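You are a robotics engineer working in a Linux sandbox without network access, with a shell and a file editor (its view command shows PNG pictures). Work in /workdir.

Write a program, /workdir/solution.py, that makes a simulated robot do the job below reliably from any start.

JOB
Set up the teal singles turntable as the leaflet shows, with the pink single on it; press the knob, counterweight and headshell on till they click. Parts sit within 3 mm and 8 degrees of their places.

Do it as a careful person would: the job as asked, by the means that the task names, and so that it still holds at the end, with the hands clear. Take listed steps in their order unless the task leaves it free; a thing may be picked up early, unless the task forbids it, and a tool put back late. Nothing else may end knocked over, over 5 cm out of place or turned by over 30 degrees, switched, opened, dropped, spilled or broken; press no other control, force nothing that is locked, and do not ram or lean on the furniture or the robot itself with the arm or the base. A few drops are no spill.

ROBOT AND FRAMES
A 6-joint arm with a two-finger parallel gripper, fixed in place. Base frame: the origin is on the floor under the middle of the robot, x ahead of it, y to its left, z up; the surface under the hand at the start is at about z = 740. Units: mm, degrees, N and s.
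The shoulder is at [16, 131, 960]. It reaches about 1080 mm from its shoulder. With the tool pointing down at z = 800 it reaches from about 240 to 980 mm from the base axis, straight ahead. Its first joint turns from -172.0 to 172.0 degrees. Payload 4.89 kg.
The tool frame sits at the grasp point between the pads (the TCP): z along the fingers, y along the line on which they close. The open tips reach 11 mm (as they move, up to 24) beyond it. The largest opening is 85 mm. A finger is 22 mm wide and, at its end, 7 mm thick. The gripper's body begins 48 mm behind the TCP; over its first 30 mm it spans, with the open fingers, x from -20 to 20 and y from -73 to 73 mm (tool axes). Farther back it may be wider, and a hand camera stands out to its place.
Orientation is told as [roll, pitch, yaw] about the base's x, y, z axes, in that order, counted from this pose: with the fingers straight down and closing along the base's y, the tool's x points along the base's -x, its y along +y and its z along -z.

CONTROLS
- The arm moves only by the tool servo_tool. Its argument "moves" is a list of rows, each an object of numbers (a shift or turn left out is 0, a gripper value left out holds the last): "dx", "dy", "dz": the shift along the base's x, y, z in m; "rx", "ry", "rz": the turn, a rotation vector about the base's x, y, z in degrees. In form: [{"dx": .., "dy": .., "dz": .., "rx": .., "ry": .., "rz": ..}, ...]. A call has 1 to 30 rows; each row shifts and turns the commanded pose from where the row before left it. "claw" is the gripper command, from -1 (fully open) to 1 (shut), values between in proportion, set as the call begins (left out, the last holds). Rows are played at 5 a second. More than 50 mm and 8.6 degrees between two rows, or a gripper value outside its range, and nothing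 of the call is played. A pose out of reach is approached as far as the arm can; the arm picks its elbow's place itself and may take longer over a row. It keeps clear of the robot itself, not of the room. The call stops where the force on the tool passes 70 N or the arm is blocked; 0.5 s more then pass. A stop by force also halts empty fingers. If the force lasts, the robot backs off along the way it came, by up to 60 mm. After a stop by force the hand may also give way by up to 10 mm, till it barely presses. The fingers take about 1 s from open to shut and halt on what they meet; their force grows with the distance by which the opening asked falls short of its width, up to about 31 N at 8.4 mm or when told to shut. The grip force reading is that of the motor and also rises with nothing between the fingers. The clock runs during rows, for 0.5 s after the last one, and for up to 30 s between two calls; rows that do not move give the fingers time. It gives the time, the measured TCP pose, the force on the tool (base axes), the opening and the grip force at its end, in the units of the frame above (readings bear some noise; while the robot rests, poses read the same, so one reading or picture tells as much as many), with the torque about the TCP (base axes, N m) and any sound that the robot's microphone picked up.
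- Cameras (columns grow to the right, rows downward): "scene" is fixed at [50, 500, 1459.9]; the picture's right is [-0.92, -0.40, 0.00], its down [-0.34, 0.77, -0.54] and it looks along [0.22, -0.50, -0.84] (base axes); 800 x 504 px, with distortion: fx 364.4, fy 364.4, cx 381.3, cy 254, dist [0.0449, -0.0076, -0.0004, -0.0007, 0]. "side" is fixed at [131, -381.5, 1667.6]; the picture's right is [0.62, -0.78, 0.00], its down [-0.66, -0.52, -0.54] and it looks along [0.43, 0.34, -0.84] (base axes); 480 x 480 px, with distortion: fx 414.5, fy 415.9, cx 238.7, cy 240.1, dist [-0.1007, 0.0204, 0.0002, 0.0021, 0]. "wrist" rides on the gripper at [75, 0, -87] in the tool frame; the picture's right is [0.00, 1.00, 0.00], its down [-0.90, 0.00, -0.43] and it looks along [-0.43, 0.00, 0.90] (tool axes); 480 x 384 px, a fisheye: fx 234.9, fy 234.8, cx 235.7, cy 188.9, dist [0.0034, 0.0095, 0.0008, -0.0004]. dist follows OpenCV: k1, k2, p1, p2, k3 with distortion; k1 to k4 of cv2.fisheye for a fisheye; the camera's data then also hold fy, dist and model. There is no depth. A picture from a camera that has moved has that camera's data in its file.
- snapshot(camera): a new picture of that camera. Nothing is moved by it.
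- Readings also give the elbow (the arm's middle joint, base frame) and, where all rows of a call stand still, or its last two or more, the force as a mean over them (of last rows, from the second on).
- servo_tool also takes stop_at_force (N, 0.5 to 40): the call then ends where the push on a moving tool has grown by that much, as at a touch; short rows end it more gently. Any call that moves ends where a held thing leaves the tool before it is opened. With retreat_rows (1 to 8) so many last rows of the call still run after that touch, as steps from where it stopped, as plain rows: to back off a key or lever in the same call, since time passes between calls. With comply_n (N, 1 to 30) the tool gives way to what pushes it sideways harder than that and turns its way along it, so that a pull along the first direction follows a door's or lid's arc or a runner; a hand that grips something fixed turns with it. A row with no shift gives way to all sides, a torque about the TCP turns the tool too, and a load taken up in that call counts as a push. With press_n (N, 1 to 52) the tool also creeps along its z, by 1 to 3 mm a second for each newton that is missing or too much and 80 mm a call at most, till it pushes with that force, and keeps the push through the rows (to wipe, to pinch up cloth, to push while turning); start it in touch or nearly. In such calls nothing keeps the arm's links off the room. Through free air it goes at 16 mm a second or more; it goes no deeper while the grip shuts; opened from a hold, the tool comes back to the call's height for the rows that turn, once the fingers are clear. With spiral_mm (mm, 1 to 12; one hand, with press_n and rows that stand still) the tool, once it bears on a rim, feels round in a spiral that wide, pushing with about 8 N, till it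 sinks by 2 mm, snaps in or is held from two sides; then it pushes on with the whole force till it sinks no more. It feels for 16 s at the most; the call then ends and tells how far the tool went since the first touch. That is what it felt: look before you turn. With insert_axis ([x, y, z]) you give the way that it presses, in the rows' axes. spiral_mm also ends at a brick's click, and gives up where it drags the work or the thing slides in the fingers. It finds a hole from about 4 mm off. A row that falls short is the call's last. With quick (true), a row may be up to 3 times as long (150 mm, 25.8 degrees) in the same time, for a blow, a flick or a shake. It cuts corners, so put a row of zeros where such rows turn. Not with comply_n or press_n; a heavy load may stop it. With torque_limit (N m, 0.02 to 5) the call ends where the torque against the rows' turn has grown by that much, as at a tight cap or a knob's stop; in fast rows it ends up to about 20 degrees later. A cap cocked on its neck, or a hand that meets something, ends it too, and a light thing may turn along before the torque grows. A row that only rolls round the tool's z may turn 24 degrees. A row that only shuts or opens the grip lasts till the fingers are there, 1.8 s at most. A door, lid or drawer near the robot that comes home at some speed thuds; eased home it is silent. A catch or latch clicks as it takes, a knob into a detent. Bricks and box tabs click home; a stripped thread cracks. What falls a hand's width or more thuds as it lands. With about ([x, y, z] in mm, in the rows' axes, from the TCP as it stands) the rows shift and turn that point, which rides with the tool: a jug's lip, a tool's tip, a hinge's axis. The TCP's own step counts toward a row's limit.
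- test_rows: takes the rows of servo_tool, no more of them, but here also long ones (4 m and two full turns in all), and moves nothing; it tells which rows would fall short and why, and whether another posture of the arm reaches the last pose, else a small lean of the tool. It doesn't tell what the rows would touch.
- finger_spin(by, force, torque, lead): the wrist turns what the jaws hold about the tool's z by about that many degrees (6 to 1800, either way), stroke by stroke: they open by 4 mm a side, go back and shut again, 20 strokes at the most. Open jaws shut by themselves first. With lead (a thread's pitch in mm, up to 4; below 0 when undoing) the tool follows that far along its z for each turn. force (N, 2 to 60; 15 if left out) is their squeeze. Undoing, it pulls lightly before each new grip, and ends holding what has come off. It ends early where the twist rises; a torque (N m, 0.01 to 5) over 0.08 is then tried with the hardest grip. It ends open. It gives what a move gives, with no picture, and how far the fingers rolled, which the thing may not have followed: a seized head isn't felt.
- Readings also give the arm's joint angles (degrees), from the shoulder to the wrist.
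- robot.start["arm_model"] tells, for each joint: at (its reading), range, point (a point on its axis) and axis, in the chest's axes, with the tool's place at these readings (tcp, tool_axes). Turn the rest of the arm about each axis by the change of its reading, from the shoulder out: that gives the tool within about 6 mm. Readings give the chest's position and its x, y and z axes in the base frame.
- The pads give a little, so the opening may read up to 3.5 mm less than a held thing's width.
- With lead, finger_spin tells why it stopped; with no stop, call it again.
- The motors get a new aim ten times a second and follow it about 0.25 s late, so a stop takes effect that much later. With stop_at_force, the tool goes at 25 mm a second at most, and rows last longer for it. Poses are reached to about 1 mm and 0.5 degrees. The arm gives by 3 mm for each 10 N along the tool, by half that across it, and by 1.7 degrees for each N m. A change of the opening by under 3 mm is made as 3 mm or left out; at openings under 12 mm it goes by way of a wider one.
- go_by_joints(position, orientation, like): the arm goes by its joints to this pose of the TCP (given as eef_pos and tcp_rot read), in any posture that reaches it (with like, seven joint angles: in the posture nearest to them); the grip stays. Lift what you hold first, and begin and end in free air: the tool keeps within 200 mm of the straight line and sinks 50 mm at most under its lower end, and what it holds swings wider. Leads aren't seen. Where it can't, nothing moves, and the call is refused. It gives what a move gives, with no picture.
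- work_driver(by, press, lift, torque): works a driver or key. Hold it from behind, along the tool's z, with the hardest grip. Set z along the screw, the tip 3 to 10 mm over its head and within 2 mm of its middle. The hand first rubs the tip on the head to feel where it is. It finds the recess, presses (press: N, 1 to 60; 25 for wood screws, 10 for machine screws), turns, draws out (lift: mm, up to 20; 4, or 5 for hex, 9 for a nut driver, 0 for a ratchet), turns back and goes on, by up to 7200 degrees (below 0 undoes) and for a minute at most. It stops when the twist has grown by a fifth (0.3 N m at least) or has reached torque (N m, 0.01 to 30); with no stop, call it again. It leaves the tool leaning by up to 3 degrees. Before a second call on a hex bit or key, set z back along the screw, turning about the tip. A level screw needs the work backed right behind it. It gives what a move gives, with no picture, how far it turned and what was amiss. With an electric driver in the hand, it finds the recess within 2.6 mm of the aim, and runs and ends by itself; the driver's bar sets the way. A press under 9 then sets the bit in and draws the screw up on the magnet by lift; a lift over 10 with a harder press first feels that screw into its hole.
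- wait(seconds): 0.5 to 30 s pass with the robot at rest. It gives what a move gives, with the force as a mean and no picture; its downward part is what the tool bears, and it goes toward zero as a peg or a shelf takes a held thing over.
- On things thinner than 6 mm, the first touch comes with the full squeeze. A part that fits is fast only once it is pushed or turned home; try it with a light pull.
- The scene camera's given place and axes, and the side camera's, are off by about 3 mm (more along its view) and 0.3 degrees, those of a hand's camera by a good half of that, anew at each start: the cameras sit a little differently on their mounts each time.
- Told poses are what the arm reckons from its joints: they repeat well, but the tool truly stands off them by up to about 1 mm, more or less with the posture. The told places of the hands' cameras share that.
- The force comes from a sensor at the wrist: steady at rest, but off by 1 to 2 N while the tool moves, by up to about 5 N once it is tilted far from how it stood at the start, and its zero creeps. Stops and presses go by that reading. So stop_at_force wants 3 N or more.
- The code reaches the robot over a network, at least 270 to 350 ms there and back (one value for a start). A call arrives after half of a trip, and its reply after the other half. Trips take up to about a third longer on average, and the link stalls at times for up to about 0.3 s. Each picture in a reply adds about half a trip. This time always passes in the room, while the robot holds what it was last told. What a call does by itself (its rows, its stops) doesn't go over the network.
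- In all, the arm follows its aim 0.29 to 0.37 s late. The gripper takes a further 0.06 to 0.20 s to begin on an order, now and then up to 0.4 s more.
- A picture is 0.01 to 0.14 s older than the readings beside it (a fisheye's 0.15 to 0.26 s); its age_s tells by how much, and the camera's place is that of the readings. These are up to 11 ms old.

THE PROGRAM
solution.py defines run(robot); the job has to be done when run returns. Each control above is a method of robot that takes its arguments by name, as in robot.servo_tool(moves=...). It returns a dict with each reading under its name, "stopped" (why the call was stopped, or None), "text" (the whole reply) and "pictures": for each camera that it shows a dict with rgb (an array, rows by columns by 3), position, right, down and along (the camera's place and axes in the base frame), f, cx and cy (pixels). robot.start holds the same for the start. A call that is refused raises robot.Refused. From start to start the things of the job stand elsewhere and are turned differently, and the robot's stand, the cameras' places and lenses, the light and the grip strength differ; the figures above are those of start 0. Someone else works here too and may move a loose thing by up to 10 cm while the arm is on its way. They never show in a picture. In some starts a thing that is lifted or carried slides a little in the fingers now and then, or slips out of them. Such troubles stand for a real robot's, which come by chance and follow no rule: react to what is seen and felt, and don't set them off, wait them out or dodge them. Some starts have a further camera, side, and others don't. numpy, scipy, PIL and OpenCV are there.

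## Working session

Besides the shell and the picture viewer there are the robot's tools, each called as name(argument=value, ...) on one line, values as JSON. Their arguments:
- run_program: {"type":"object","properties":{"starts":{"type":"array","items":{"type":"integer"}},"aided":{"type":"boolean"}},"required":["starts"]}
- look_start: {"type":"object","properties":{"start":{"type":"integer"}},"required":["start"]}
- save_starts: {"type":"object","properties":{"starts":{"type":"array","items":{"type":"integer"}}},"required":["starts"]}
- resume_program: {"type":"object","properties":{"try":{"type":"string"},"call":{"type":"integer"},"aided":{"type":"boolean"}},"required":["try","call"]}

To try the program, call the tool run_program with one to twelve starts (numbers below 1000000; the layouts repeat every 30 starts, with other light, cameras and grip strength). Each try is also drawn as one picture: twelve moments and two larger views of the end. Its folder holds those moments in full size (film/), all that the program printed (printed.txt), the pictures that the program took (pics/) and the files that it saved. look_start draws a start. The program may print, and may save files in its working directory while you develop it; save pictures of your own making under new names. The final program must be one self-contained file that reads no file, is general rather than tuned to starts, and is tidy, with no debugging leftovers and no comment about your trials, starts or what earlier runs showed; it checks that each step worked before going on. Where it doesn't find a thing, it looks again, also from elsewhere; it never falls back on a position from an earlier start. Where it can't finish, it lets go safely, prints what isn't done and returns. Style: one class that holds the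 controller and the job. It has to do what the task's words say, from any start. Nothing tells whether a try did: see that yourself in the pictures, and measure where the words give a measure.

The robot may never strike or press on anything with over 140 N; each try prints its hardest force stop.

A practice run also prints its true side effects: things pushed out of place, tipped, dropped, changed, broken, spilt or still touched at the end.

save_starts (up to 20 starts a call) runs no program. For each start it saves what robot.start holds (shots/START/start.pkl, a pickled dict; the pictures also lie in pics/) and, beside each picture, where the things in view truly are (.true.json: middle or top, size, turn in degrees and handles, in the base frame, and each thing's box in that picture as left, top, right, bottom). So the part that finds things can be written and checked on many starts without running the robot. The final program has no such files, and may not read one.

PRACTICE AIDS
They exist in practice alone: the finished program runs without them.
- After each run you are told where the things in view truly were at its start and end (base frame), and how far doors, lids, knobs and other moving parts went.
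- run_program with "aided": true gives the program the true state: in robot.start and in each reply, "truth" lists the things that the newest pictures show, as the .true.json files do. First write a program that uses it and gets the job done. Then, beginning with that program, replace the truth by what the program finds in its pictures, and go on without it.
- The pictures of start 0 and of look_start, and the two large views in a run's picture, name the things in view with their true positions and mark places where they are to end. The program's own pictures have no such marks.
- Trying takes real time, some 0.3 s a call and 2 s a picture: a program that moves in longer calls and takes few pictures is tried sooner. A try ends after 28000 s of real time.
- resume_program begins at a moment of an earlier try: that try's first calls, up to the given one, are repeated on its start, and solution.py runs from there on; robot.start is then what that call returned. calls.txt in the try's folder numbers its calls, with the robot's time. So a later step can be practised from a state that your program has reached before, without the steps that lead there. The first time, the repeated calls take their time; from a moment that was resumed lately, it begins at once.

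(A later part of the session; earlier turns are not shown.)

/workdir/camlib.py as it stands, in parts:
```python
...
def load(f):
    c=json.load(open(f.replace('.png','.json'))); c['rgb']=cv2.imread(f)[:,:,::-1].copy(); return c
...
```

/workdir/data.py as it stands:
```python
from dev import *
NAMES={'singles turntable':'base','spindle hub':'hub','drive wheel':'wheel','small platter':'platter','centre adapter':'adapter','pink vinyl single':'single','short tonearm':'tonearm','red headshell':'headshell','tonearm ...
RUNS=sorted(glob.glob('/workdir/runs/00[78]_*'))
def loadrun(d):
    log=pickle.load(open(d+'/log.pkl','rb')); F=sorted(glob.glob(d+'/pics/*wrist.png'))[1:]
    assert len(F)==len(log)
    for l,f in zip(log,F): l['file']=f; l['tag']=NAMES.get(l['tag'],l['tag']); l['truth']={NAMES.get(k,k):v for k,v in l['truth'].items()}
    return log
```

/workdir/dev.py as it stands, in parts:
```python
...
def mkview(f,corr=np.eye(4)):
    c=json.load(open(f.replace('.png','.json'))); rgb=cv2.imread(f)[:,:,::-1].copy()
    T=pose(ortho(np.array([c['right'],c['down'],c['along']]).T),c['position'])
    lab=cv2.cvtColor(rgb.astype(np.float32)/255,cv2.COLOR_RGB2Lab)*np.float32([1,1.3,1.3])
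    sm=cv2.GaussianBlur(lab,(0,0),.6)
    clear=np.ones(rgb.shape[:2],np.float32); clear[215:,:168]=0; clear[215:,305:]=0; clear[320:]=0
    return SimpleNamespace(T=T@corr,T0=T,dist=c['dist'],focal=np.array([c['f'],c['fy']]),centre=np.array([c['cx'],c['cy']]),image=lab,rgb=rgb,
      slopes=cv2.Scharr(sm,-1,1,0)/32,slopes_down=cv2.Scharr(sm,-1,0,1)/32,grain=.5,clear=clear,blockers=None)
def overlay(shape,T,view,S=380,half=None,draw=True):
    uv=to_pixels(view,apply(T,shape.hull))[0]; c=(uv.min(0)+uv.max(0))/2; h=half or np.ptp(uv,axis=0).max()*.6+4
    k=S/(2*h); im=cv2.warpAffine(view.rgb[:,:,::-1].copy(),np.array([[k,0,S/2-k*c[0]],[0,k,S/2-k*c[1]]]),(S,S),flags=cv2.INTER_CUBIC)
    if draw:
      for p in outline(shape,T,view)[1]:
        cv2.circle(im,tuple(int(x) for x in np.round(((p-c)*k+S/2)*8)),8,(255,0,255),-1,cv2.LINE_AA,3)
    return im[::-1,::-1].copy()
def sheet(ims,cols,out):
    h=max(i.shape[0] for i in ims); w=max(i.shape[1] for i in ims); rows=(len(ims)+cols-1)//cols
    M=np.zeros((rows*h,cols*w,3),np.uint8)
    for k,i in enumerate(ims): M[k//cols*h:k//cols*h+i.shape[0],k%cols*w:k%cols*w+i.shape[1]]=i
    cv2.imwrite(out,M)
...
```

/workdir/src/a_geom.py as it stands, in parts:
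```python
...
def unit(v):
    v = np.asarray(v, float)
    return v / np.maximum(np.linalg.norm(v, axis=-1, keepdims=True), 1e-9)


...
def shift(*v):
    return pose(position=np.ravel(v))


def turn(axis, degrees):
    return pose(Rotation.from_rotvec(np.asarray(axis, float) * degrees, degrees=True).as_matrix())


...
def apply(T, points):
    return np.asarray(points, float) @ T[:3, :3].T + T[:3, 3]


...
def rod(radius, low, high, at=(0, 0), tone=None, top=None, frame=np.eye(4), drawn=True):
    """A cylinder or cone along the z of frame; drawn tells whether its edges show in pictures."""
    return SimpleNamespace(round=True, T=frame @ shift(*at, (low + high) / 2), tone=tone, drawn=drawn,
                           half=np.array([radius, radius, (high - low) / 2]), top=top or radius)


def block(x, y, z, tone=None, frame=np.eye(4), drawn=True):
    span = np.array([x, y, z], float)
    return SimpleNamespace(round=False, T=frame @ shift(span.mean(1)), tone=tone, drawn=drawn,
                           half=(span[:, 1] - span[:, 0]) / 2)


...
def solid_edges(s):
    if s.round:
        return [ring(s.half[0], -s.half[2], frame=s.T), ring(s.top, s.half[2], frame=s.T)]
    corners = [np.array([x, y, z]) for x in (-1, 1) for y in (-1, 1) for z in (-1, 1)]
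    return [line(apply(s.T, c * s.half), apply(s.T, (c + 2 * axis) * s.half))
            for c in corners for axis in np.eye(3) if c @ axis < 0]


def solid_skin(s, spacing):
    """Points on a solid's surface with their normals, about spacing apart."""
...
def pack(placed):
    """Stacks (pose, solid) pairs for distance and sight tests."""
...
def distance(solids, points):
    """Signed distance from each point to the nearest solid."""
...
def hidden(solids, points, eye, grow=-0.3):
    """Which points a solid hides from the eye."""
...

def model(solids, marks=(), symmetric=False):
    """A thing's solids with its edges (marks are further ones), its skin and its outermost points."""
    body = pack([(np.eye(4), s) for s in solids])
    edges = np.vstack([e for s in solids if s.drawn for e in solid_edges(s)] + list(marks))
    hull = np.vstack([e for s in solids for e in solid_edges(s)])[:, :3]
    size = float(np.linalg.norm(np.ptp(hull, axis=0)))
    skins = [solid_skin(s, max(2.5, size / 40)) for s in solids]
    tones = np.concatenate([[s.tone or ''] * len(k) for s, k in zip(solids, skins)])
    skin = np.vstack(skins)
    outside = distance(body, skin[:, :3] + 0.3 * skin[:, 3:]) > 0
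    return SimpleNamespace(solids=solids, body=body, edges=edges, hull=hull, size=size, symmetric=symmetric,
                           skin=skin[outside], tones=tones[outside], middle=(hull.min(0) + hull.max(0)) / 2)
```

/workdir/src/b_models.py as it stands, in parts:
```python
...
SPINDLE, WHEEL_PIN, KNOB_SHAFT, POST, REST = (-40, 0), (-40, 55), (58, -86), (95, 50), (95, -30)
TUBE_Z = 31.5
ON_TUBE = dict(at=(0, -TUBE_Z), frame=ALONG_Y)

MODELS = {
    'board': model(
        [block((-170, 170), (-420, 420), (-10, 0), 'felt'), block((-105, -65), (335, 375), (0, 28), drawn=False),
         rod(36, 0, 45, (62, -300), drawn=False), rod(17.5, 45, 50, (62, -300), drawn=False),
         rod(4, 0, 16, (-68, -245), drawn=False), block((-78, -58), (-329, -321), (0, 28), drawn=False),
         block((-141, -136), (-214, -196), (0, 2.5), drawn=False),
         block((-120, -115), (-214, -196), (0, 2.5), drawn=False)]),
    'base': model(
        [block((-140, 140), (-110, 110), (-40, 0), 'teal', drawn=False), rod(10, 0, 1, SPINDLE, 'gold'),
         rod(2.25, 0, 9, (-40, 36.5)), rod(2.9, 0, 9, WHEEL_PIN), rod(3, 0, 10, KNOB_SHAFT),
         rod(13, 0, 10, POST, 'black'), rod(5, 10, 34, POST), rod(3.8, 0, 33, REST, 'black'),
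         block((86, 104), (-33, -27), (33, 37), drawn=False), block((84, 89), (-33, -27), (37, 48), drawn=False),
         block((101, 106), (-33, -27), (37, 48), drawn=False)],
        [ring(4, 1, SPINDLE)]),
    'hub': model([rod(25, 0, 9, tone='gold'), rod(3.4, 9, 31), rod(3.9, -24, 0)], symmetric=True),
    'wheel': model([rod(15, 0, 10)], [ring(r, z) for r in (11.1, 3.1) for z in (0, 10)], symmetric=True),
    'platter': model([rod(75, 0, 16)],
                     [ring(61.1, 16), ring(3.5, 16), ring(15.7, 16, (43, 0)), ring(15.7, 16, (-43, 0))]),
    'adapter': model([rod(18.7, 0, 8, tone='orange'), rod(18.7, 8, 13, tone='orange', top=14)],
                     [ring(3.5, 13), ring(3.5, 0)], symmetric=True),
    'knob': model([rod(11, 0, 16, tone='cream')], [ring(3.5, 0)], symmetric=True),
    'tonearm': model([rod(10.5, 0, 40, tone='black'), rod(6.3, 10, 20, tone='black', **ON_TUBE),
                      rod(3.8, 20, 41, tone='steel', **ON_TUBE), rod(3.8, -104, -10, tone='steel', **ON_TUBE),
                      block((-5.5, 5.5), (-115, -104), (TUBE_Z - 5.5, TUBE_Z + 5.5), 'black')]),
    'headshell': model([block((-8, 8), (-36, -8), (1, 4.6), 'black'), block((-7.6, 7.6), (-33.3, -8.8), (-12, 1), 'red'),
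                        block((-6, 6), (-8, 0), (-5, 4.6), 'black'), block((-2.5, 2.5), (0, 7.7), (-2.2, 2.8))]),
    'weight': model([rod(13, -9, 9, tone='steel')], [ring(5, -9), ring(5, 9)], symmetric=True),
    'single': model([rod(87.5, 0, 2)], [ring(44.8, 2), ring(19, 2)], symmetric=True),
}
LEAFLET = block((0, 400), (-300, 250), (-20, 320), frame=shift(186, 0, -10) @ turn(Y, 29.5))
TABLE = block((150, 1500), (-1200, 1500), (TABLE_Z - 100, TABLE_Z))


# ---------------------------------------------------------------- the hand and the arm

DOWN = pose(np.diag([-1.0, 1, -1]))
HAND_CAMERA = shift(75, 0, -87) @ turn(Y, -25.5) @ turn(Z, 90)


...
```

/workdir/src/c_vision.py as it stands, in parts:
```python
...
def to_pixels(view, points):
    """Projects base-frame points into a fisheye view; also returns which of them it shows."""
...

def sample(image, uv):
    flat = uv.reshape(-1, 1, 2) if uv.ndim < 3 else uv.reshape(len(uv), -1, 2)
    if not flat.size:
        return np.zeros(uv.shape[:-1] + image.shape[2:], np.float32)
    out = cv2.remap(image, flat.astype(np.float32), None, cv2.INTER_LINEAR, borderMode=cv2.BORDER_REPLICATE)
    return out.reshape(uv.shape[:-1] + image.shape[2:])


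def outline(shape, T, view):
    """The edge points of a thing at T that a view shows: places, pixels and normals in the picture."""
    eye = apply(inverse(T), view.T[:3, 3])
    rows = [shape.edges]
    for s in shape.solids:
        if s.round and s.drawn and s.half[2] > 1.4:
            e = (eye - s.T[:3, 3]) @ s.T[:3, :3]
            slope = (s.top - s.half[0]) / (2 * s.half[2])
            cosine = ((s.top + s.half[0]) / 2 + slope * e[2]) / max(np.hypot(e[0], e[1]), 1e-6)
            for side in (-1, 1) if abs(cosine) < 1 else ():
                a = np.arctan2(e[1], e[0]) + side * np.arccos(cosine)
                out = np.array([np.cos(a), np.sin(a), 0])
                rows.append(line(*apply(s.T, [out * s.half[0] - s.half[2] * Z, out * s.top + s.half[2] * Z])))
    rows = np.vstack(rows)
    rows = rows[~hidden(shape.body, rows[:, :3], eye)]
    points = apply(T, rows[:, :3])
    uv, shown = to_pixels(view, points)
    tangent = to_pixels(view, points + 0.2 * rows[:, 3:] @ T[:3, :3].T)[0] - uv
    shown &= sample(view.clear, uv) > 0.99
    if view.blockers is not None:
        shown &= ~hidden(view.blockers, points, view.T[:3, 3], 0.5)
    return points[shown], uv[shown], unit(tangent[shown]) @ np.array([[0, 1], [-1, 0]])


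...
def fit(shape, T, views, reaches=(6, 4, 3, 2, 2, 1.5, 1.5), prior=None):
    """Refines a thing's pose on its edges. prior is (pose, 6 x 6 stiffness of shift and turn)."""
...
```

View /workdir/v/s.png

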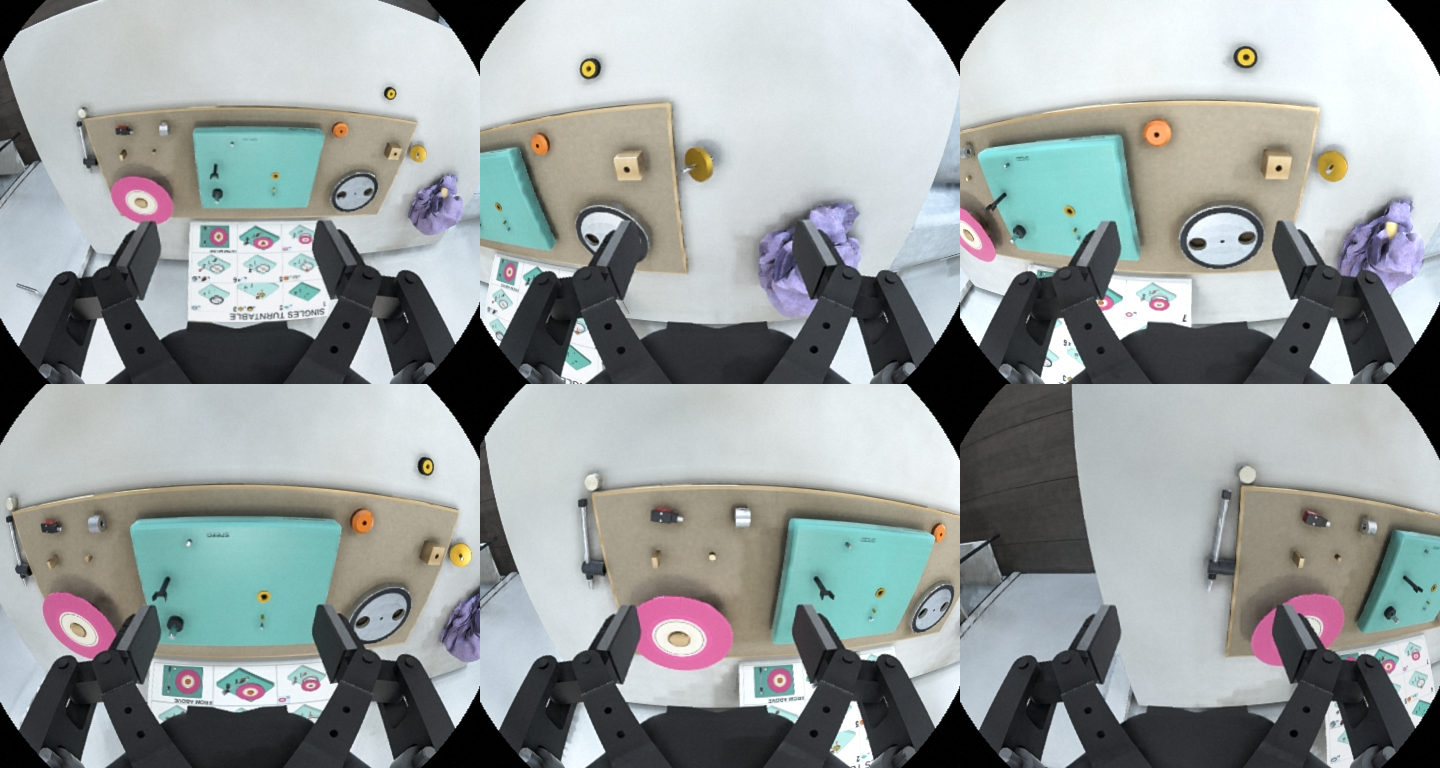

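View /workdir/v/s2.png

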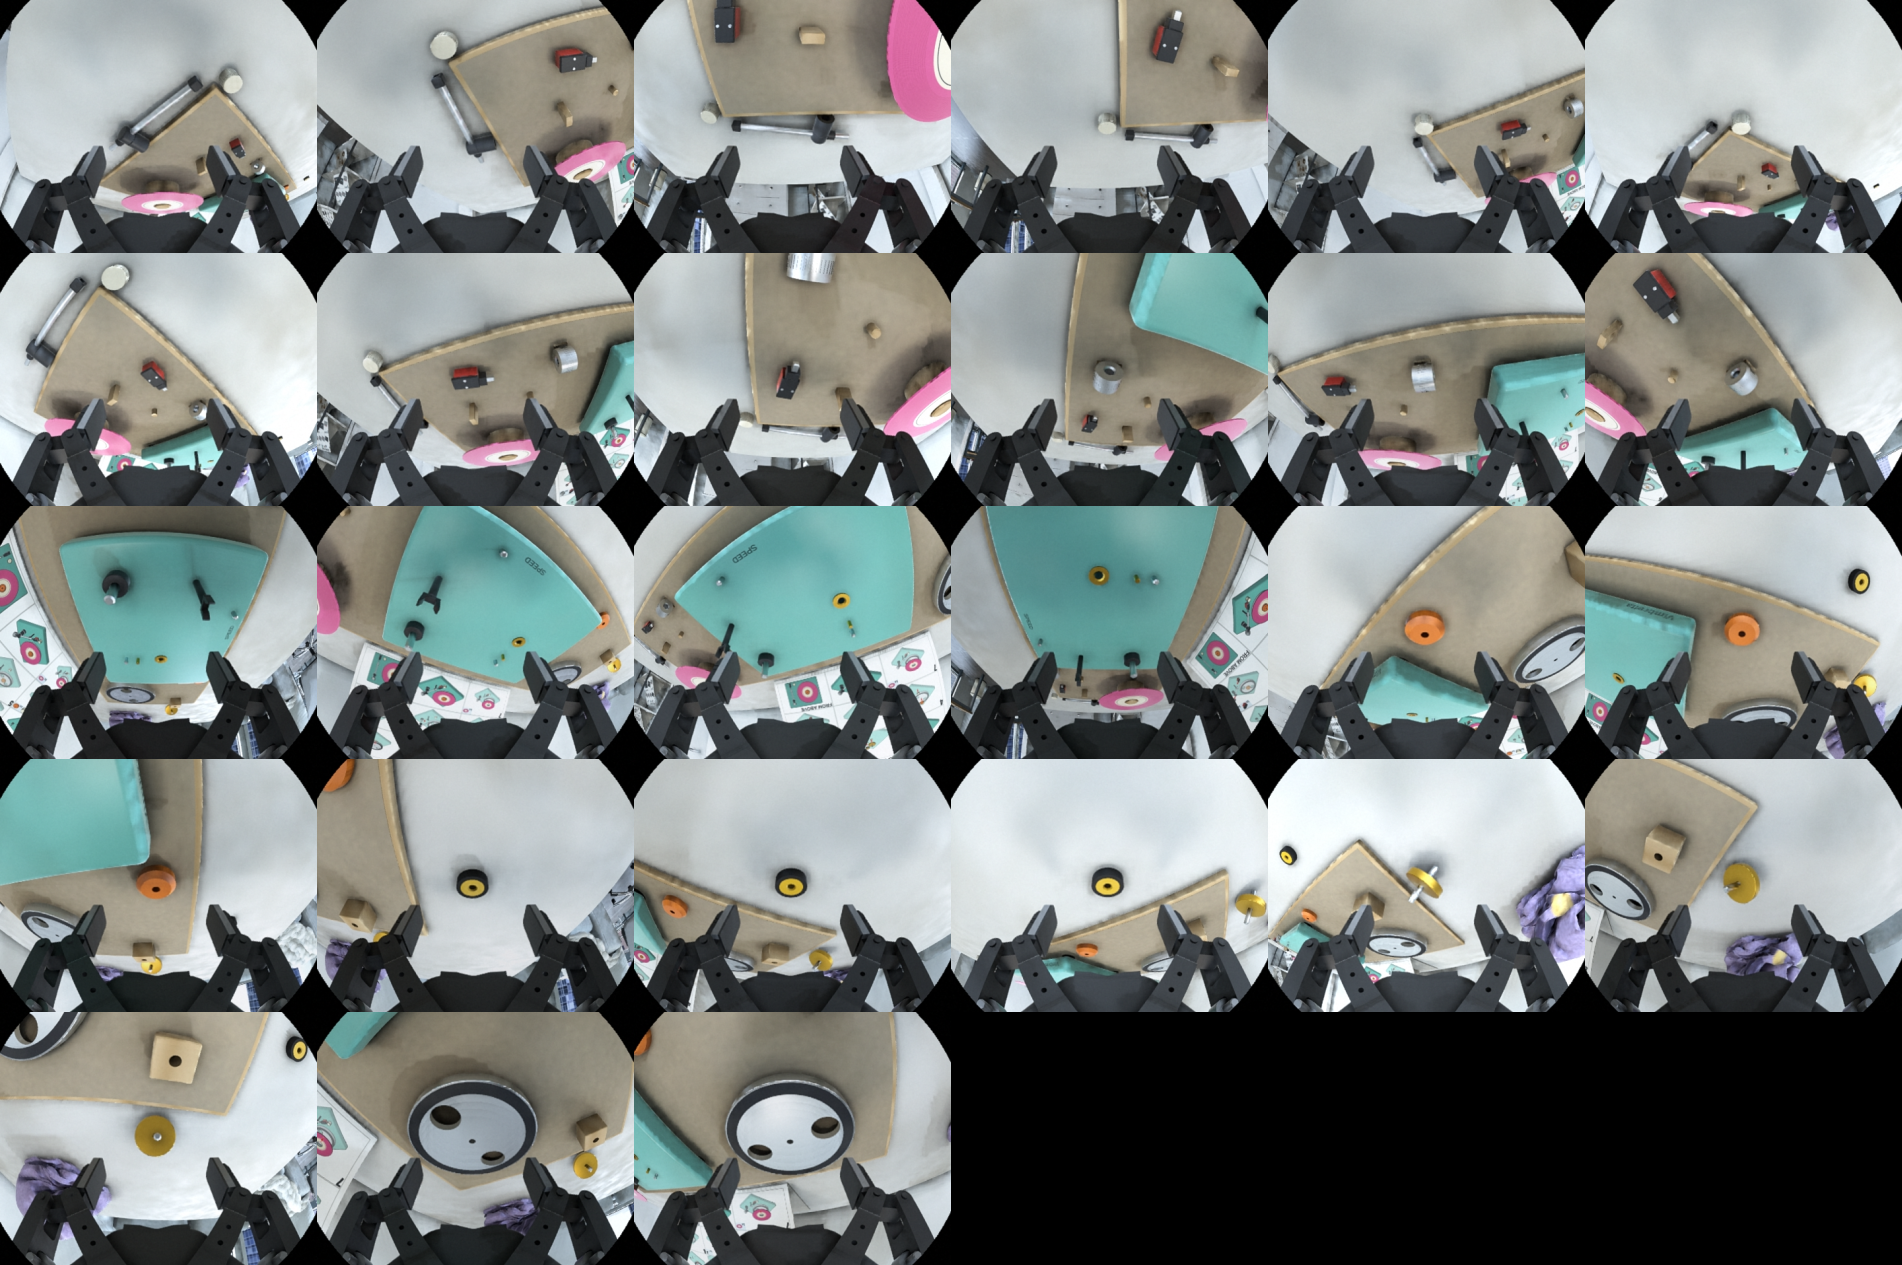

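```bash
cd /workdir; python - <<'E'
import json,glob
for s in range(30):
    f=sorted(glob.glob(f'shots/{s}/pics/*.true.json')); T={}
    for g in f:
        d=json.load(open(g))
        d=d if isinstance(d,list) else d.get('things',d)
        for t in d: T[t['name']]=t
    b=T['beige felt board']['centre']; o=f"{s:2d} B{b[0]:.0f},{b[1]:.0f}"
    for n,k in (('singles turntable','T'),('spindle hub','hub'),('drive wheel','wh'),('centre adapter','ad'),('cream speed knob','kn'),('short tonearm','arm')):
        t=T.get(n)
        if t: o+=f" |{k} {t['centre'][0]-b[0]:.0f},{t['centre'][1]-b[1]:.0f},{t['centre'][2]-740:.0f}"+(f" y{t['yaw']:.0f}" if k in('T','arm') else '')+(f" t{t['tilt']}" if t['tilt'] else '')
    print(o)
E
```

```text
Traceback (most recent call last):
  File "<stdin>", line 8, in <module>
KeyError: 'beige felt board'
```

```bash
cd /workdir; python - <<'E'
import json,glob
for s in range(30):
    f=sorted(glob.glob(f'shots/{s}/**/*.true.json',recursive=True)); T={}
    for g in f:
        d=json.load(open(g))
        d=d if isinstance(d,list) else d.get('things',d)
        for t in d: T[t['name']]=t
    p=T['pink vinyl single']['centre'] if 'pink vinyl single' in T else None
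    b=[p[0]-62,p[1]+300] if p else [T['small platter']['centre'][0]-60,T['small platter']['centre'][1]-285]
    o=f"{s:2d} B{b[0]:.0f},{b[1]:.0f}"
    for n,k in (('singles turntable','T'),('spindle hub','hub'),('drive wheel','wh'),('centre adapter','ad'),('cream speed knob','kn'),('short tonearm','arm')):
        t=T.get(n)
        if t: o+=f" |{k} {t['centre'][0]-b[0]:.0f},{t['centre'][1]-b[1]:.0f},{t['centre'][2]-740:.0f}"+(f" y{t['yaw']:.0f}" if k in('T','arm') else '')+(f" t{t['tilt']}" if t['tilt'] else '')
    print(o)
E
```

```text
 0 B710,50 |T 8,-12,54 y-5 |hub -85,355,42 |wh -92,413,15 |ad -138,162,16 |kn -199,-354,8 |arm -101,-443,12 y98 t13
 1 B760,100 |T -7,-53,54 y177 |hub -63,445,23 t59 |wh -200,242,5 |ad -174,108,15 t31 |kn -68,-381,18 |arm -82,-254,22 y-177 t13
 2 B860,50 |T -20,0,54 y-90 |hub -85,355,42 |wh -141,272,15 |ad -113,196,16 |kn -183,-235,8 |arm -130,-443,19 y15 t19
 3 B760,-50 |T -22,-34,54 y91 |hub -85,355,42 |wh -190,264,5 |ad -114,230,16 |kn -194,-272,8 |arm -68,-287,30 y0
 4 B760,50 |T 13,28,54 y95 |hub -89,401,38 |wh -95,280,15 |ad -163,230,16 |kn -76,-402,18 |arm -68,-287,30 y0
 5 B710,50 |T 32,-26,54 y-98 |hub -88,445,23 t59 |wh -166,364,15 |ad -181,16,13 t21 |kn -195,-234,8 |arm -58,-350,22 y156 t13
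 6 B760,52 |T -20,0,54 y-90 |hub -76,400,31 t47 |wh -147,379,15 |ad -143,192,16 |kn -101,-412,18 |arm -84,-253,31 y5 t1
 7 B810,0 |T 14,-26,54 y175 |hub -62,428,28 |wh -146,300,15 |ad -184,54,12 t19 |kn -89,-456,8 |arm -68,-287,30 y0
 8 B708,97 |T 5,35,54 y89 |hub -84,427,28 |wh -137,325,15 |ad -158,63,16 |kn -84,-238,18 |arm -64,-449,9 y1 t90
 9 B760,-50 |T -20,0,54 y-90 |hub -85,355,42 |wh -119,408,15 |ad -177,210,14 t26 |kn -51,-443,8 |arm -68,-287,30 y0
10 B760,0 |T 10,-13,54 y102 |hub -85,355,42 |wh -117,419,15 |ad -159,182,16 |kn -180,-378,13 t36 |arm -77,-456,9 y-17 t90
11 B660,-50 |T -20,0,54 y-90 |hub -74,404,31 t47 |wh -147,355,15 |ad -125,200,16 |kn -195,-232,8 |arm -80,-291,24 y171 t11
12 B660,50 |T -20,0,54 y-90 |hub -71,407,38 |wh -174,314,13 t39 |ad -74,291,16 |kn -95,-383,18 |arm -66,-217,22 y-177 t13
13 B760,-100 |T 9,10,54 y107 |hub -85,355,42 |wh -154,339,15 |ad -89,242,16 |kn -183,-349,8 |arm -84,-244,22 y-93 t13
14 B860,0 |T -20,0,54 y-90 |hub -72,403,38 |wh -179,278,11 t26 |ad -169,123,16 |kn -185,-242,8 |arm -64,-465,17 y0 t17
15 B860,50 |T -20,0,54 y-90 |hub -83,455,21 t136 |wh -230,304,5 |ad -127,188,16 |kn -186,-413,8 |arm -88,-436,9 y-7 t90
16 B710,-50 |T -12,-29,54 y90 |hub -85,355,42 |wh -167,390,15 |ad -167,5,16 |kn -158,-434,8 |arm -197,-282,9 y-85 t90
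17 B660,50 |T -20,0,54 y-90 |hub -74,402,31 t47 |wh -128,296,15 |ad -137,199,16 |kn -125,-430,13 t33 |arm -41,-422,15 y165 t8
18 B810,-100 |T 20,31,54 y174 |hub -71,401,31 t47 |wh -178,276,11 t27 |ad -175,157,15 t29 |kn -65,-438,8 |arm -168,-481,12 y-65 t13
19 B810,100 |T 3,14,54 y-93 |hub -85,355,42 |wh -175,339,13 t37 |ad -88,228,16 |kn -181,-323,13 t32 |arm -68,-287,30 y0
20 B810,-100 |T -20,0,54 y-90 |hub -85,355,42 |wh -197,287,5 |ad -77,174,16 |kn -110,-452,8 |arm -34,-427,19 y21 t19
21 B760,100 |T -20,0,54 y-90 |hub -84,443,21 t47 |wh -174,287,13 t37 |ad -174,204,15 t30 |kn -180,-330,13 t34 |arm -166,-235,22 y0 t13
22 B710,0 |T 21,26,54 y-99 |hub -86,425,28 |wh -95,280,15 |ad -159,234,16 |kn -131,-247,18 |arm -24,-474,12 y42 t13
23 B710,0 |T 25,-56,54 y-89 |hub -79,404,38 |wh -168,376,15 |ad -149,212,16 |kn -189,-377,8 |arm -204,-446,12 y-99 t13
24 B810,0 |T -15,-53,54 y-2 |hub -85,355,42 |wh -96,426,12 t33 |ad -148,119,16 |kn -194,-277,11 t90 |arm -35,-441,12 y101 t13
25 B810,50 |T -20,0,54 y-90 |hub -82,402,31 t47 |wh -151,341,15 |ad -175,174,15 t28 |kn -179,-316,13 t38 |arm -184,-461,12 y4 t13
26 B760,-50 |T 7,27,54 y-179 |hub -79,404,31 t47 |wh -149,343,15 |ad -149,193,16 |kn -181,-349,13 t33 |arm -50,-285,22 y-177 t13
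27 B710,50 |T -7,-5,54 y151 |hub -85,355,42 |wh -160,385,15 |ad -182,224,13 t21 |kn -192,-319,8 |arm -63,-259,22 y176 t13
28 B848,43 |T 38,0,54 y84 |hub -39,429,28 |wh -131,315,15 |ad -161,45,16 |kn -106,-435,8 |arm -239,-421,12 y-69 t13
29 B703,-50 |T -18,0,54 y-90 |hub -71,418,38 |wh -146,274,15 |ad -125,197,16 |kn -186,-310,11 t90 |arm -68,-286,30 y0
```

```bash
cd /workdir; python - <<'E'
from data import *
ims=[]
for d,tag in (('007_start24','knob'),('008_start59','knob'),('007_start8','headshell'),('007_start8','weight'),('007_start8','tonearm'),('007_start1','hub'),('007_start12','platter')):
    log=loadrun('/workdir/runs/'+d)
    for l in log:
        if l['tag']==tag:
            v=mkview(l['file']); c=np.array(l['truth'][tag]['centre'])
            ims.append(overlay(MODELS[tag],shift(c-MODELS[tag].middle),v,S=260,half={'knob':30,'headshell':45,'weight':32,'tonearm':100,'hub':55,'platter':110}[tag],draw=False))
log=loadrun('/workdir/runs/007_start12')
for l in log:
    if l['tag']=='base':
        v=mkview(l['file']); ims.append(cv2.resize(v.rgb[:300,90:390,::-1],(260,260))[::-1,::-1])
sheet(ims,6,'v/s.png')
E
```

```text
(no output)
```

View /workdir/v/s.png

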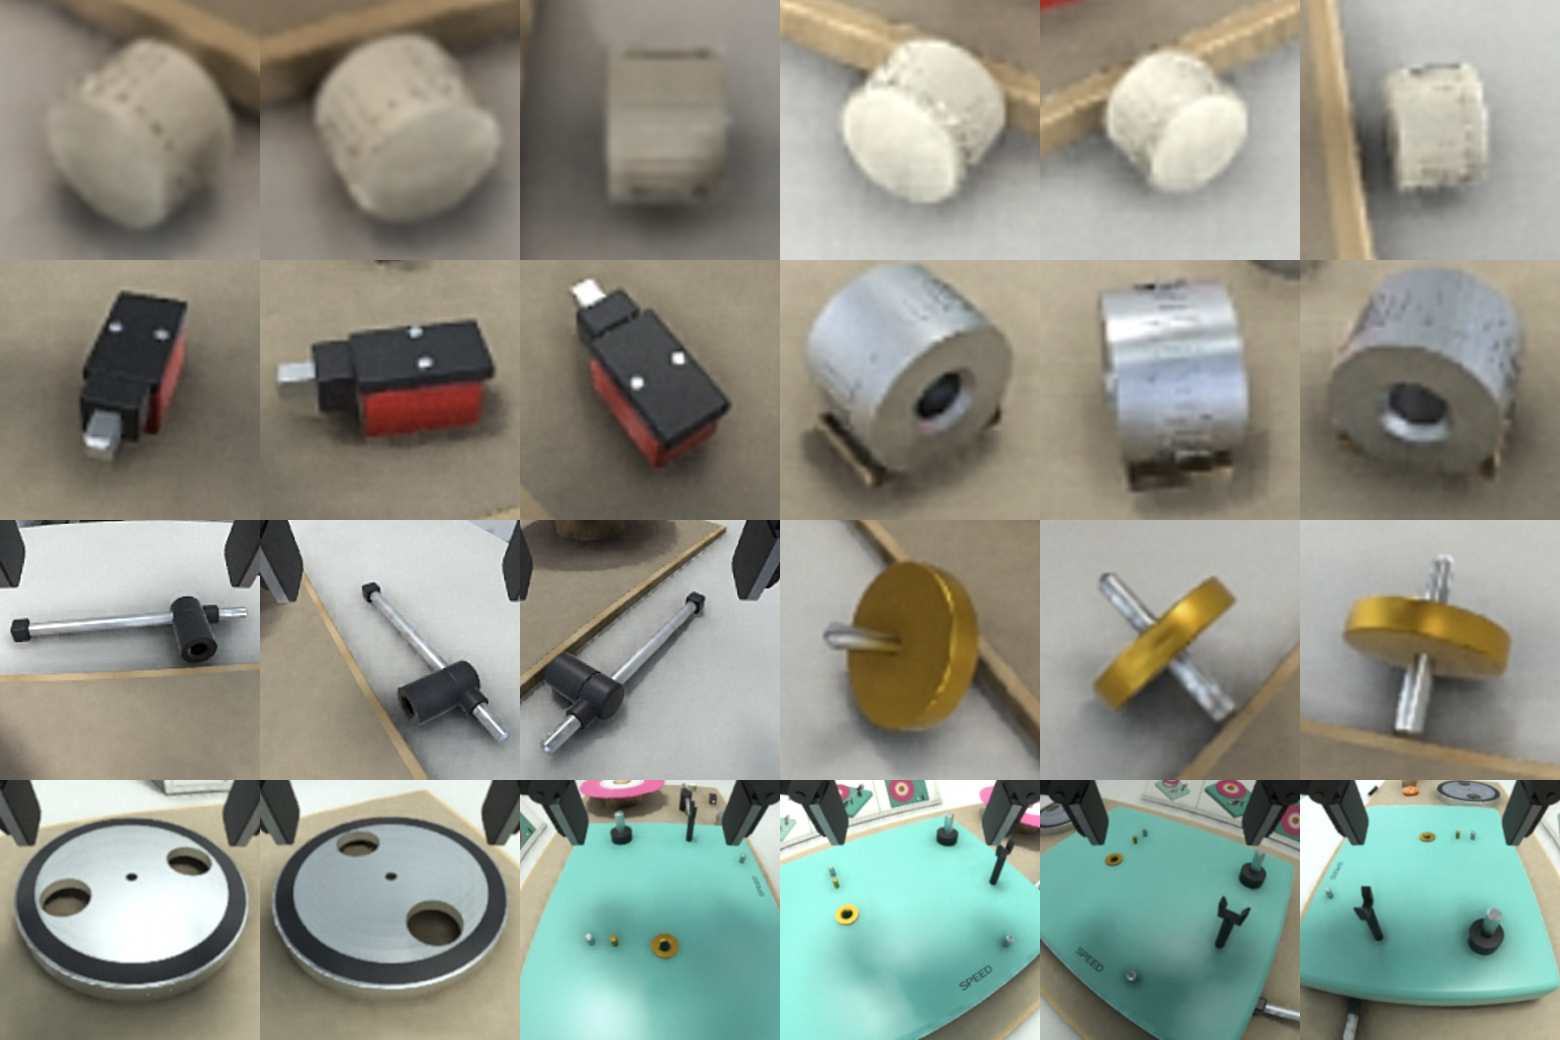

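```bash
cd /workdir; cp -r src src_old; python - <<'E'
import re
s=open('src/a_geom.py').read()
i=s.index('def model(')
s=s[:i]+'''def model(*solids, symmetric=False):
    """A thing's solids with its edges, its outermost points, and its skin with the tone of each point."""
    body = pack([(np.eye(4), s) for s in solids])
    edges = np.vstack([e for s in solids if s.drawn for e in solid_edges(s)])
    hull = np.vstack([e for s in solids for e in solid_edges(s)])[:, :3]
    size = float(np.linalg.norm(np.ptp(hull, axis=0)))
    spacing = max(2.0, size / 45)
    skins = [solid_skin(s, spacing) for s in solids]
    tones = np.concatenate([[s.tone or ''] * len(k) for s, k in zip(solids, skins)])
    skin = np.vstack(skins)
    outside = distance(body, skin[:, :3] + 0.02 * skin[:, 3:]) > 0
    return SimpleNamespace(solids=solids, body=body, edges=edges, hull=hull, size=size, symmetric=symmetric,
                           skin=skin[outside], tones=tones[outside], spacing=spacing,
                           middle=(hull.min(0) + hull.max(0)) / 2)
'''
open('src/a_geom.py','w').write(s)
s=open('src/b_models.py').read()
i=s.index('MODELS = {'); j=s.index('TABLE = block')
s=s[:i]+'''MODELS = {
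    'board': model(
        block((-170, 170), (-420, 420), (-10, 0), 'felt'),
        *[block(*span, 'wood', drawn=False) for span in (
            ((-105, -65), (335, 375), (0, 28)), ((-78, -58), (-329, -321), (0, 28)),
            ((-141, -136), (-214, -196), (0, 2.5)), ((-120, -115), (-214, -196), (0, 2.5)))],
        *[rod(*size, 'wood', drawn=False) for size in (
            (36, 0, 45, (62, -300)), (17.5, 45, 50, (62, -300)), (4, 0, 16, (-68, -245)))]),
    'base': model(
        block((-140, 140), (-110, 110), (-40, 0), 'teal', drawn=False),
        rod(10, 0, 1, SPINDLE, 'gold'), rod(4, 0, 1.05, SPINDLE, 'black'), rod(2.25, 0, 9, (-40, 36.5), 'gold'),
        rod(2.9, 0, 9, WHEEL_PIN), rod(3, 0, 10, KNOB_SHAFT),
        rod(13, 0, 10, POST, 'black'), rod(5, 10, 34, POST), rod(3.8, 0, 33, REST, 'black'),
        *[block(x, (-33, -27), z, 'black', drawn=False)
          for x, z in (((86, 104), (33, 37)), ((84, 89), (37, 48)), ((101, 106), (37, 48)))]),
    'hub': model(rod(25, 0, 9, tone='gold'), rod(3.4, 9, 31, tone='steel'), rod(3.9, -24, 0, tone='steel'),
                 symmetric=True),
    'wheel': model(rod(15, 0, 10, tone='black'), rod(11.1, -0.05, 10.05, tone='yellow'),
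                   rod(3.1, -0.1, 10.1), symmetric=True),
    'platter': model(rod(75, 0, 16, tone='black'), rod(75.05, 0.5, 15, tone='steel', drawn=False),
                     rod(61.1, 15, 16.05, tone='steel'), rod(3.5, 15, 16.1, tone='black'),
                     rod(15.7, 15, 16.1, (43, 0)), rod(15.7, 15, 16.1, (-43, 0))),
    'adapter': model(rod(18.7, 0, 8, tone='orange'), rod(18.7, 8, 13, tone='orange', top=14),
                     rod(3.5, -0.05, 13.05), symmetric=True),
    'knob': model(rod(11, 0, 16, tone='cream'), rod(3.5, -0.05, 1, tone='shade'), symmetric=True),
    'tonearm': model(rod(10.5, 0, 40, tone='black'), rod(6.3, 10, 20, tone='black', **ON_TUBE),
                     rod(3.8, 20, 41, tone='steel', **ON_TUBE), rod(3.8, -104, -10, tone='steel', **ON_TUBE),
                     block((-5.5, 5.5), (-115, -104), (TUBE_Z - 5.5, TUBE_Z + 5.5), 'black')),
    'headshell': model(block((-8, 8), (-36, -8), (1, 4.6), 'black'),
                       block((-7.6, 7.6), (-33.3, -8.8), (-12, 1), 'red'),
                       block((-6, 6), (-8, 0), (-5, 4.6), 'black'),
                       block((-2.5, 2.5), (0, 7.7), (-2.2, 2.8), 'steel')),
    'weight': model(rod(13, -9, 9, tone='steel'), rod(5, -9.05, 9.05), symmetric=True),
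    'single': model(rod(87.5, 0, 2, tone='pink'), rod(44.8, -0.05, 2.05, tone='cream'), rod(19, -0.1, 2.1),
                    symmetric=True),
}
LEAFLET = block((0, 400), (-420, 420), (-20, 320), frame=shift(186, 0, -10) @ turn(Y, 29.5))
'''+s[j:]
open('src/b_models.py','w').write(s)
E
cat > t5.py <<'E'
from data import *
np.set_printoptions(linewidth=200,suppress=True,precision=3)
S={}
for d in RUNS:
    log=loadrun(d); tr=log[-1]['truth']; b=np.array(tr['platter']['centre'])-[60,285,8]
    W={'board':shift(b),'base':shift(*tr['base']['centre'][:2],790)@turn(Z,tr['base']['yaw']),'single':shift(*tr['single']['centre'][:2],795),
       'platter':shift(*tr['platter']['centre'][:2],750)@turn(Z,-82)}
    for n in ('hub','wheel','adapter','knob'):
        if tr[n]['tilt']==0: W[n]=shift(np.array(tr[n]['centre'])-MODELS[n].middle)
    if tr['tonearm']['tilt']==0: W['tonearm']=shift(*tr['tonearm']['centre'])@turn(Z,tr['tonearm']['yaw'])@shift(-MODELS['tonearm'].middle)
    W['weight']=shift(*tr['weight']['centre'])@turn(Z,tr['weight']['yaw'])@turn(X,90)
    W['headshell']=shift(*tr['headshell']['centre'])@turn(Z,tr['headshell']['yaw'])@shift(-MODELS['headshell'].middle)
    V=[mkview(l['file']) for l in log]
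    for n in W:
        vs=[v for v,l in zip(V,log) if l['tag']==n] or V[1:6]
        if n!='board': W[n]=fit(MODELS[n],W[n],vs)
    world=pack([(T,s) for n,T in W.items() for s in MODELS[n].solids])
    for v,l in zip(V,log):
        px={}
        for n,T in W.items():
            m=MODELS[n]; P=apply(T,m.skin[:,:3]); N=m.skin[:,3:]@T[:3,:3].T; uv,ok=to_pixels(v,P); e=v.T[:3,3]-P
            ok&=(sample(v.clear,uv)>.99)&((unit(e)*N).sum(1)>.3)
            if n not in('board','base','single') and l['tag'] not in (n,'survey'): continue
            ok&=np.linalg.norm(e,axis=1)<480
            ok[ok]=~hidden(world,P[ok],v.T[:3,3])
            for t in set(m.tones):
                if t: px[n,t]=sample(v.rgb.astype(np.float32),uv[ok&(m.tones==t)])
        if len(px['board','felt'])<15: continue
        gx,gy=np.meshgrid(np.arange(-330,-200,20),np.arange(-410,410,20)); Q=np.c_[gx.ravel(),gy.ravel(),0*gx.ravel()-10]+b
        uv,ok=to_pixels(v,Q); ok&=sample(v.clear,uv)>.99; px['table','table']=sample(v.rgb.astype(np.float32),uv[ok])
        white=np.median(px['board','felt'],0)/(0.68*np.exp([.09,0,-.147]))
        for k,c in px.items():
            c=np.log(c/white+.05); S.setdefault(k,[]).append(np.c_[c.mean(1),c[:,0]-c[:,1],c[:,2]-c[:,1]])
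for k,c in sorted(S.items(),key=lambda x:x[0][::-1]):
    c=np.vstack(c); q=np.percentile(c,[7,50,93],axis=0); print(k,len(c),'l',q[:,0],'u',q[:,1],'v',q[:,2])
pickle.dump({k:np.vstack(c) for k,c in S.items()},open('tones.pkl','wb'))
E
time python t5.py
```

```text
Traceback (most recent call last):
  File "/workdir/t5.py", line 16, in <module>
    if n!='board': W[n]=fit(MODELS[n],W[n],vs)
                        ~~~^^^^^^^^^^^^^^^^^^^
  File "built", line 420, in fit
  File "built", line 404, in edge_equations
  File "built", line 386, in find_edges
  File "built", line 351, in sample
ValueError: cannot reshape array of size 0 into shape (0,newaxis,2)

real	0m1.456s
user	0m1.310s
sys	0m0.355s
```

```bash
cd /workdir; python - <<'E'
s=open('src/c_vision.py').read()
i=s.index('def sample('); j=s.index('def outline')
s=s[:i]+'''def sample(image, uv):
    """An image's values at pixel places of any shape."""
    n = uv.size // 2
    places = np.zeros(((n // 256 + 1) * 256, 2), np.float32)
    places[:n] = uv.reshape(-1, 2)
    values = cv2.remap(image, places.reshape(-1, 256, 2), None, cv2.INTER_LINEAR, borderMode=cv2.BORDER_REPLICATE)
    return values.reshape(len(places), -1)[:n].reshape(uv.shape[:-1] + image.shape[2:])


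'''+s[j:]
open('src/c_vision.py','w').write(s)
E
time python t5.py
```

```text
('base', np.str_('black')) 2418 l [-1.782 -1.26  -0.426] u [-0.457 -0.273  0.008] v [-0.077 -0.01   0.048]
('headshell', np.str_('black')) 16415 l [-1.369 -0.99  -0.538] u [-0.032  0.015  0.293] v [-0.095  0.012  0.056]
('platter', np.str_('black')) 14102 l [-1.361 -1.131 -0.361] u [-0.039 -0.006  0.046] v [-0.051  0.038  0.08 ]
('tonearm', np.str_('black')) 1367 l [-1.689 -1.157 -0.46 ] u [-0.01   0.029  0.085] v [-0.123 -0.026  0.036]
('wheel', np.str_('black')) 10421 l [-1.946 -1.306 -0.487] u [-0.024  0.062  0.162] v [-0.675 -0.104  0.037]
('knob', np.str_('cream')) 10559 l [-0.708 -0.091  0.171] u [-0.001  0.025  0.071] v [-0.131 -0.07  -0.029]
('single', np.str_('cream')) 6696 l [0.007 0.175 0.334] u [0.012 0.038 0.256] v [-0.075 -0.031  0.093]
('board', np.str_('felt')) 57010 l [-0.766 -0.332 -0.205] u [0.059 0.083 0.112] v [-0.162 -0.133 -0.1  ]
('base', np.str_('gold')) 877 l [-0.914 -0.52  -0.235] u [-0.326  0.04   0.216] v [-0.893 -0.502 -0.124]
('hub', np.str_('gold')) 29680 l [-1.007 -0.641 -0.201] u [0.108 0.219 0.271] v [-0.98 -0.88 -0.38]
('adapter', np.str_('orange')) 15315 l [-1.163 -0.507 -0.313] u [0.357 0.52  0.573] v [-0.798 -0.625 -0.344]
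('single', np.str_('pink')) 32370 l [-0.486 -0.18   0.01 ] u [0.4   0.63  0.754] v [0.152 0.322 0.409]
('headshell', np.str_('red')) 4339 l [-1.442 -1.044 -0.728] u [0.261 0.632 1.009] v [-0.174 -0.113 -0.018]Traceback (most recent call last):
  File "/workdir/t5.py", line 35, in <module>
    c=np.vstack(c); q=np.percentile(c,[7,50,93],axis=0); print(k,len(c),'l',q[:,0],'u',q[:,1],'v',q[:,2])
                      ~~~~~~~~~~~~~^^^^^^^^^^^^^^^^^^^^
    return _quantile_unchecked(
        a, q, axis, out, overwrite_input, method, keepdims, weights)
    return _ureduce(a,
                    func=_quantile_ureduce_func,
    ...<5 lines>...
                    overwrite_input=overwrite_input,
                    method=method)
    r = func(a, **kwargs)
    result = _quantile(arr,
                       quantiles=q,
    ...<2 lines>...
                       out=out,
                       weights=wgt)
    slices_having_nans = np.isnan(arr[-1, ...])
                                  ~~~^^^^^^^^^
IndexError: index -1 is out of bounds for axis 0 with size 0

real	0m20.948s
user	0m20.424s
sys	0m1.023s
```

```bash
cd /workdir; sed -i 's/    c=np.vstack(c); q=np.percentile/    c=np.vstack(c)\n    if len(c)==0: continue\n    q=np.percentile/; s/; print(k,len(c)/; print(*k,len(c)/' t5.py; python t5.py | tail -11; python - <<'E'
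import pickle,numpy as np,cv2
S=pickle.load(open('/workdir/tones.pkl','rb'))
ims=[]
keys=[('knob','cream'),('table','table'),('board','felt'),('board','wood'),('weight','steel'),('platter','steel'),('hub','gold'),('wheel','yellow'),('adapter','orange'),('headshell','red'),('headshell','black'),('base','teal')]
for k in keys:
    c=S[k]; a=np.histogram2d(-c[:,2],c[:,1],180,[[-.4,1.4],[-.7,1.1]])[0]; b=np.histogram2d(-c[:,2],c[:,0],180,[[-.4,1.4],[-2.8,.8]])[0]
    im=np.hstack([a,b]); im=(255-np.clip(np.log1p(im)/np.log1p(im.max()),0,1)*255).astype(np.uint8)
    im[40,:]=np.minimum(im[40,:],200); im[:,70]=np.minimum(im[:,70],200); im[:,320]=np.minimum(im[:,320],200); im[:,180]=0; im[:,0]=0; im[0]=0
    cv2.putText(im,' '.join(k),(5,170),0,.5,0); ims.append(im)
cv2.imwrite('/workdir/v/s.png',np.vstack([np.hstack(ims[i:i+4]) for i in (0,4,8)]))
E
```

```text
single pink 32370 l [-0.486 -0.18   0.01 ] u [0.4   0.63  0.754] v [0.152 0.322 0.409]
headshell red 4339 l [-1.442 -1.044 -0.728] u [0.261 0.632 1.009] v [-0.174 -0.113 -0.018]
headshell steel 1189 l [-0.774 -0.33   0.153] u [-0.031  0.017  0.072] v [-0.112 -0.012  0.04 ]
hub steel 2851 l [-1.169 -0.718 -0.11 ] u [0.001 0.161 0.246] v [-0.961 -0.448  0.005]
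platter steel 27274 l [-0.779 -0.107  0.066] u [-0.037 -0.012  0.057] v [-0.103  0.027  0.056]
tonearm steel 970 l [-0.466 -0.126  0.236] u [-0.015  0.013  0.079] v [-0.07  -0.013  0.03 ]
weight steel 19898 l [-0.827 -0.325  0.139] u [-0.044  0.012  0.084] v [-0.137 -0.015  0.056]
table table 34297 l [-0.076  0.061  0.203] u [-0.024 -0.     0.02 ] v [-0.023 -0.     0.022]
base teal 109633 l [-0.81  -0.236 -0.066] u [-0.444 -0.39  -0.103] v [-0.098 -0.033 -0.007]
board wood 2554 l [-1.18  -0.604  0.121] u [0.033 0.135 0.19 ] v [-0.298 -0.215 -0.06 ]
wheel yellow 6492 l [-0.998 -0.389 -0.248] u [0.131 0.177 0.206] v [-1.136 -0.857 -0.576]
```

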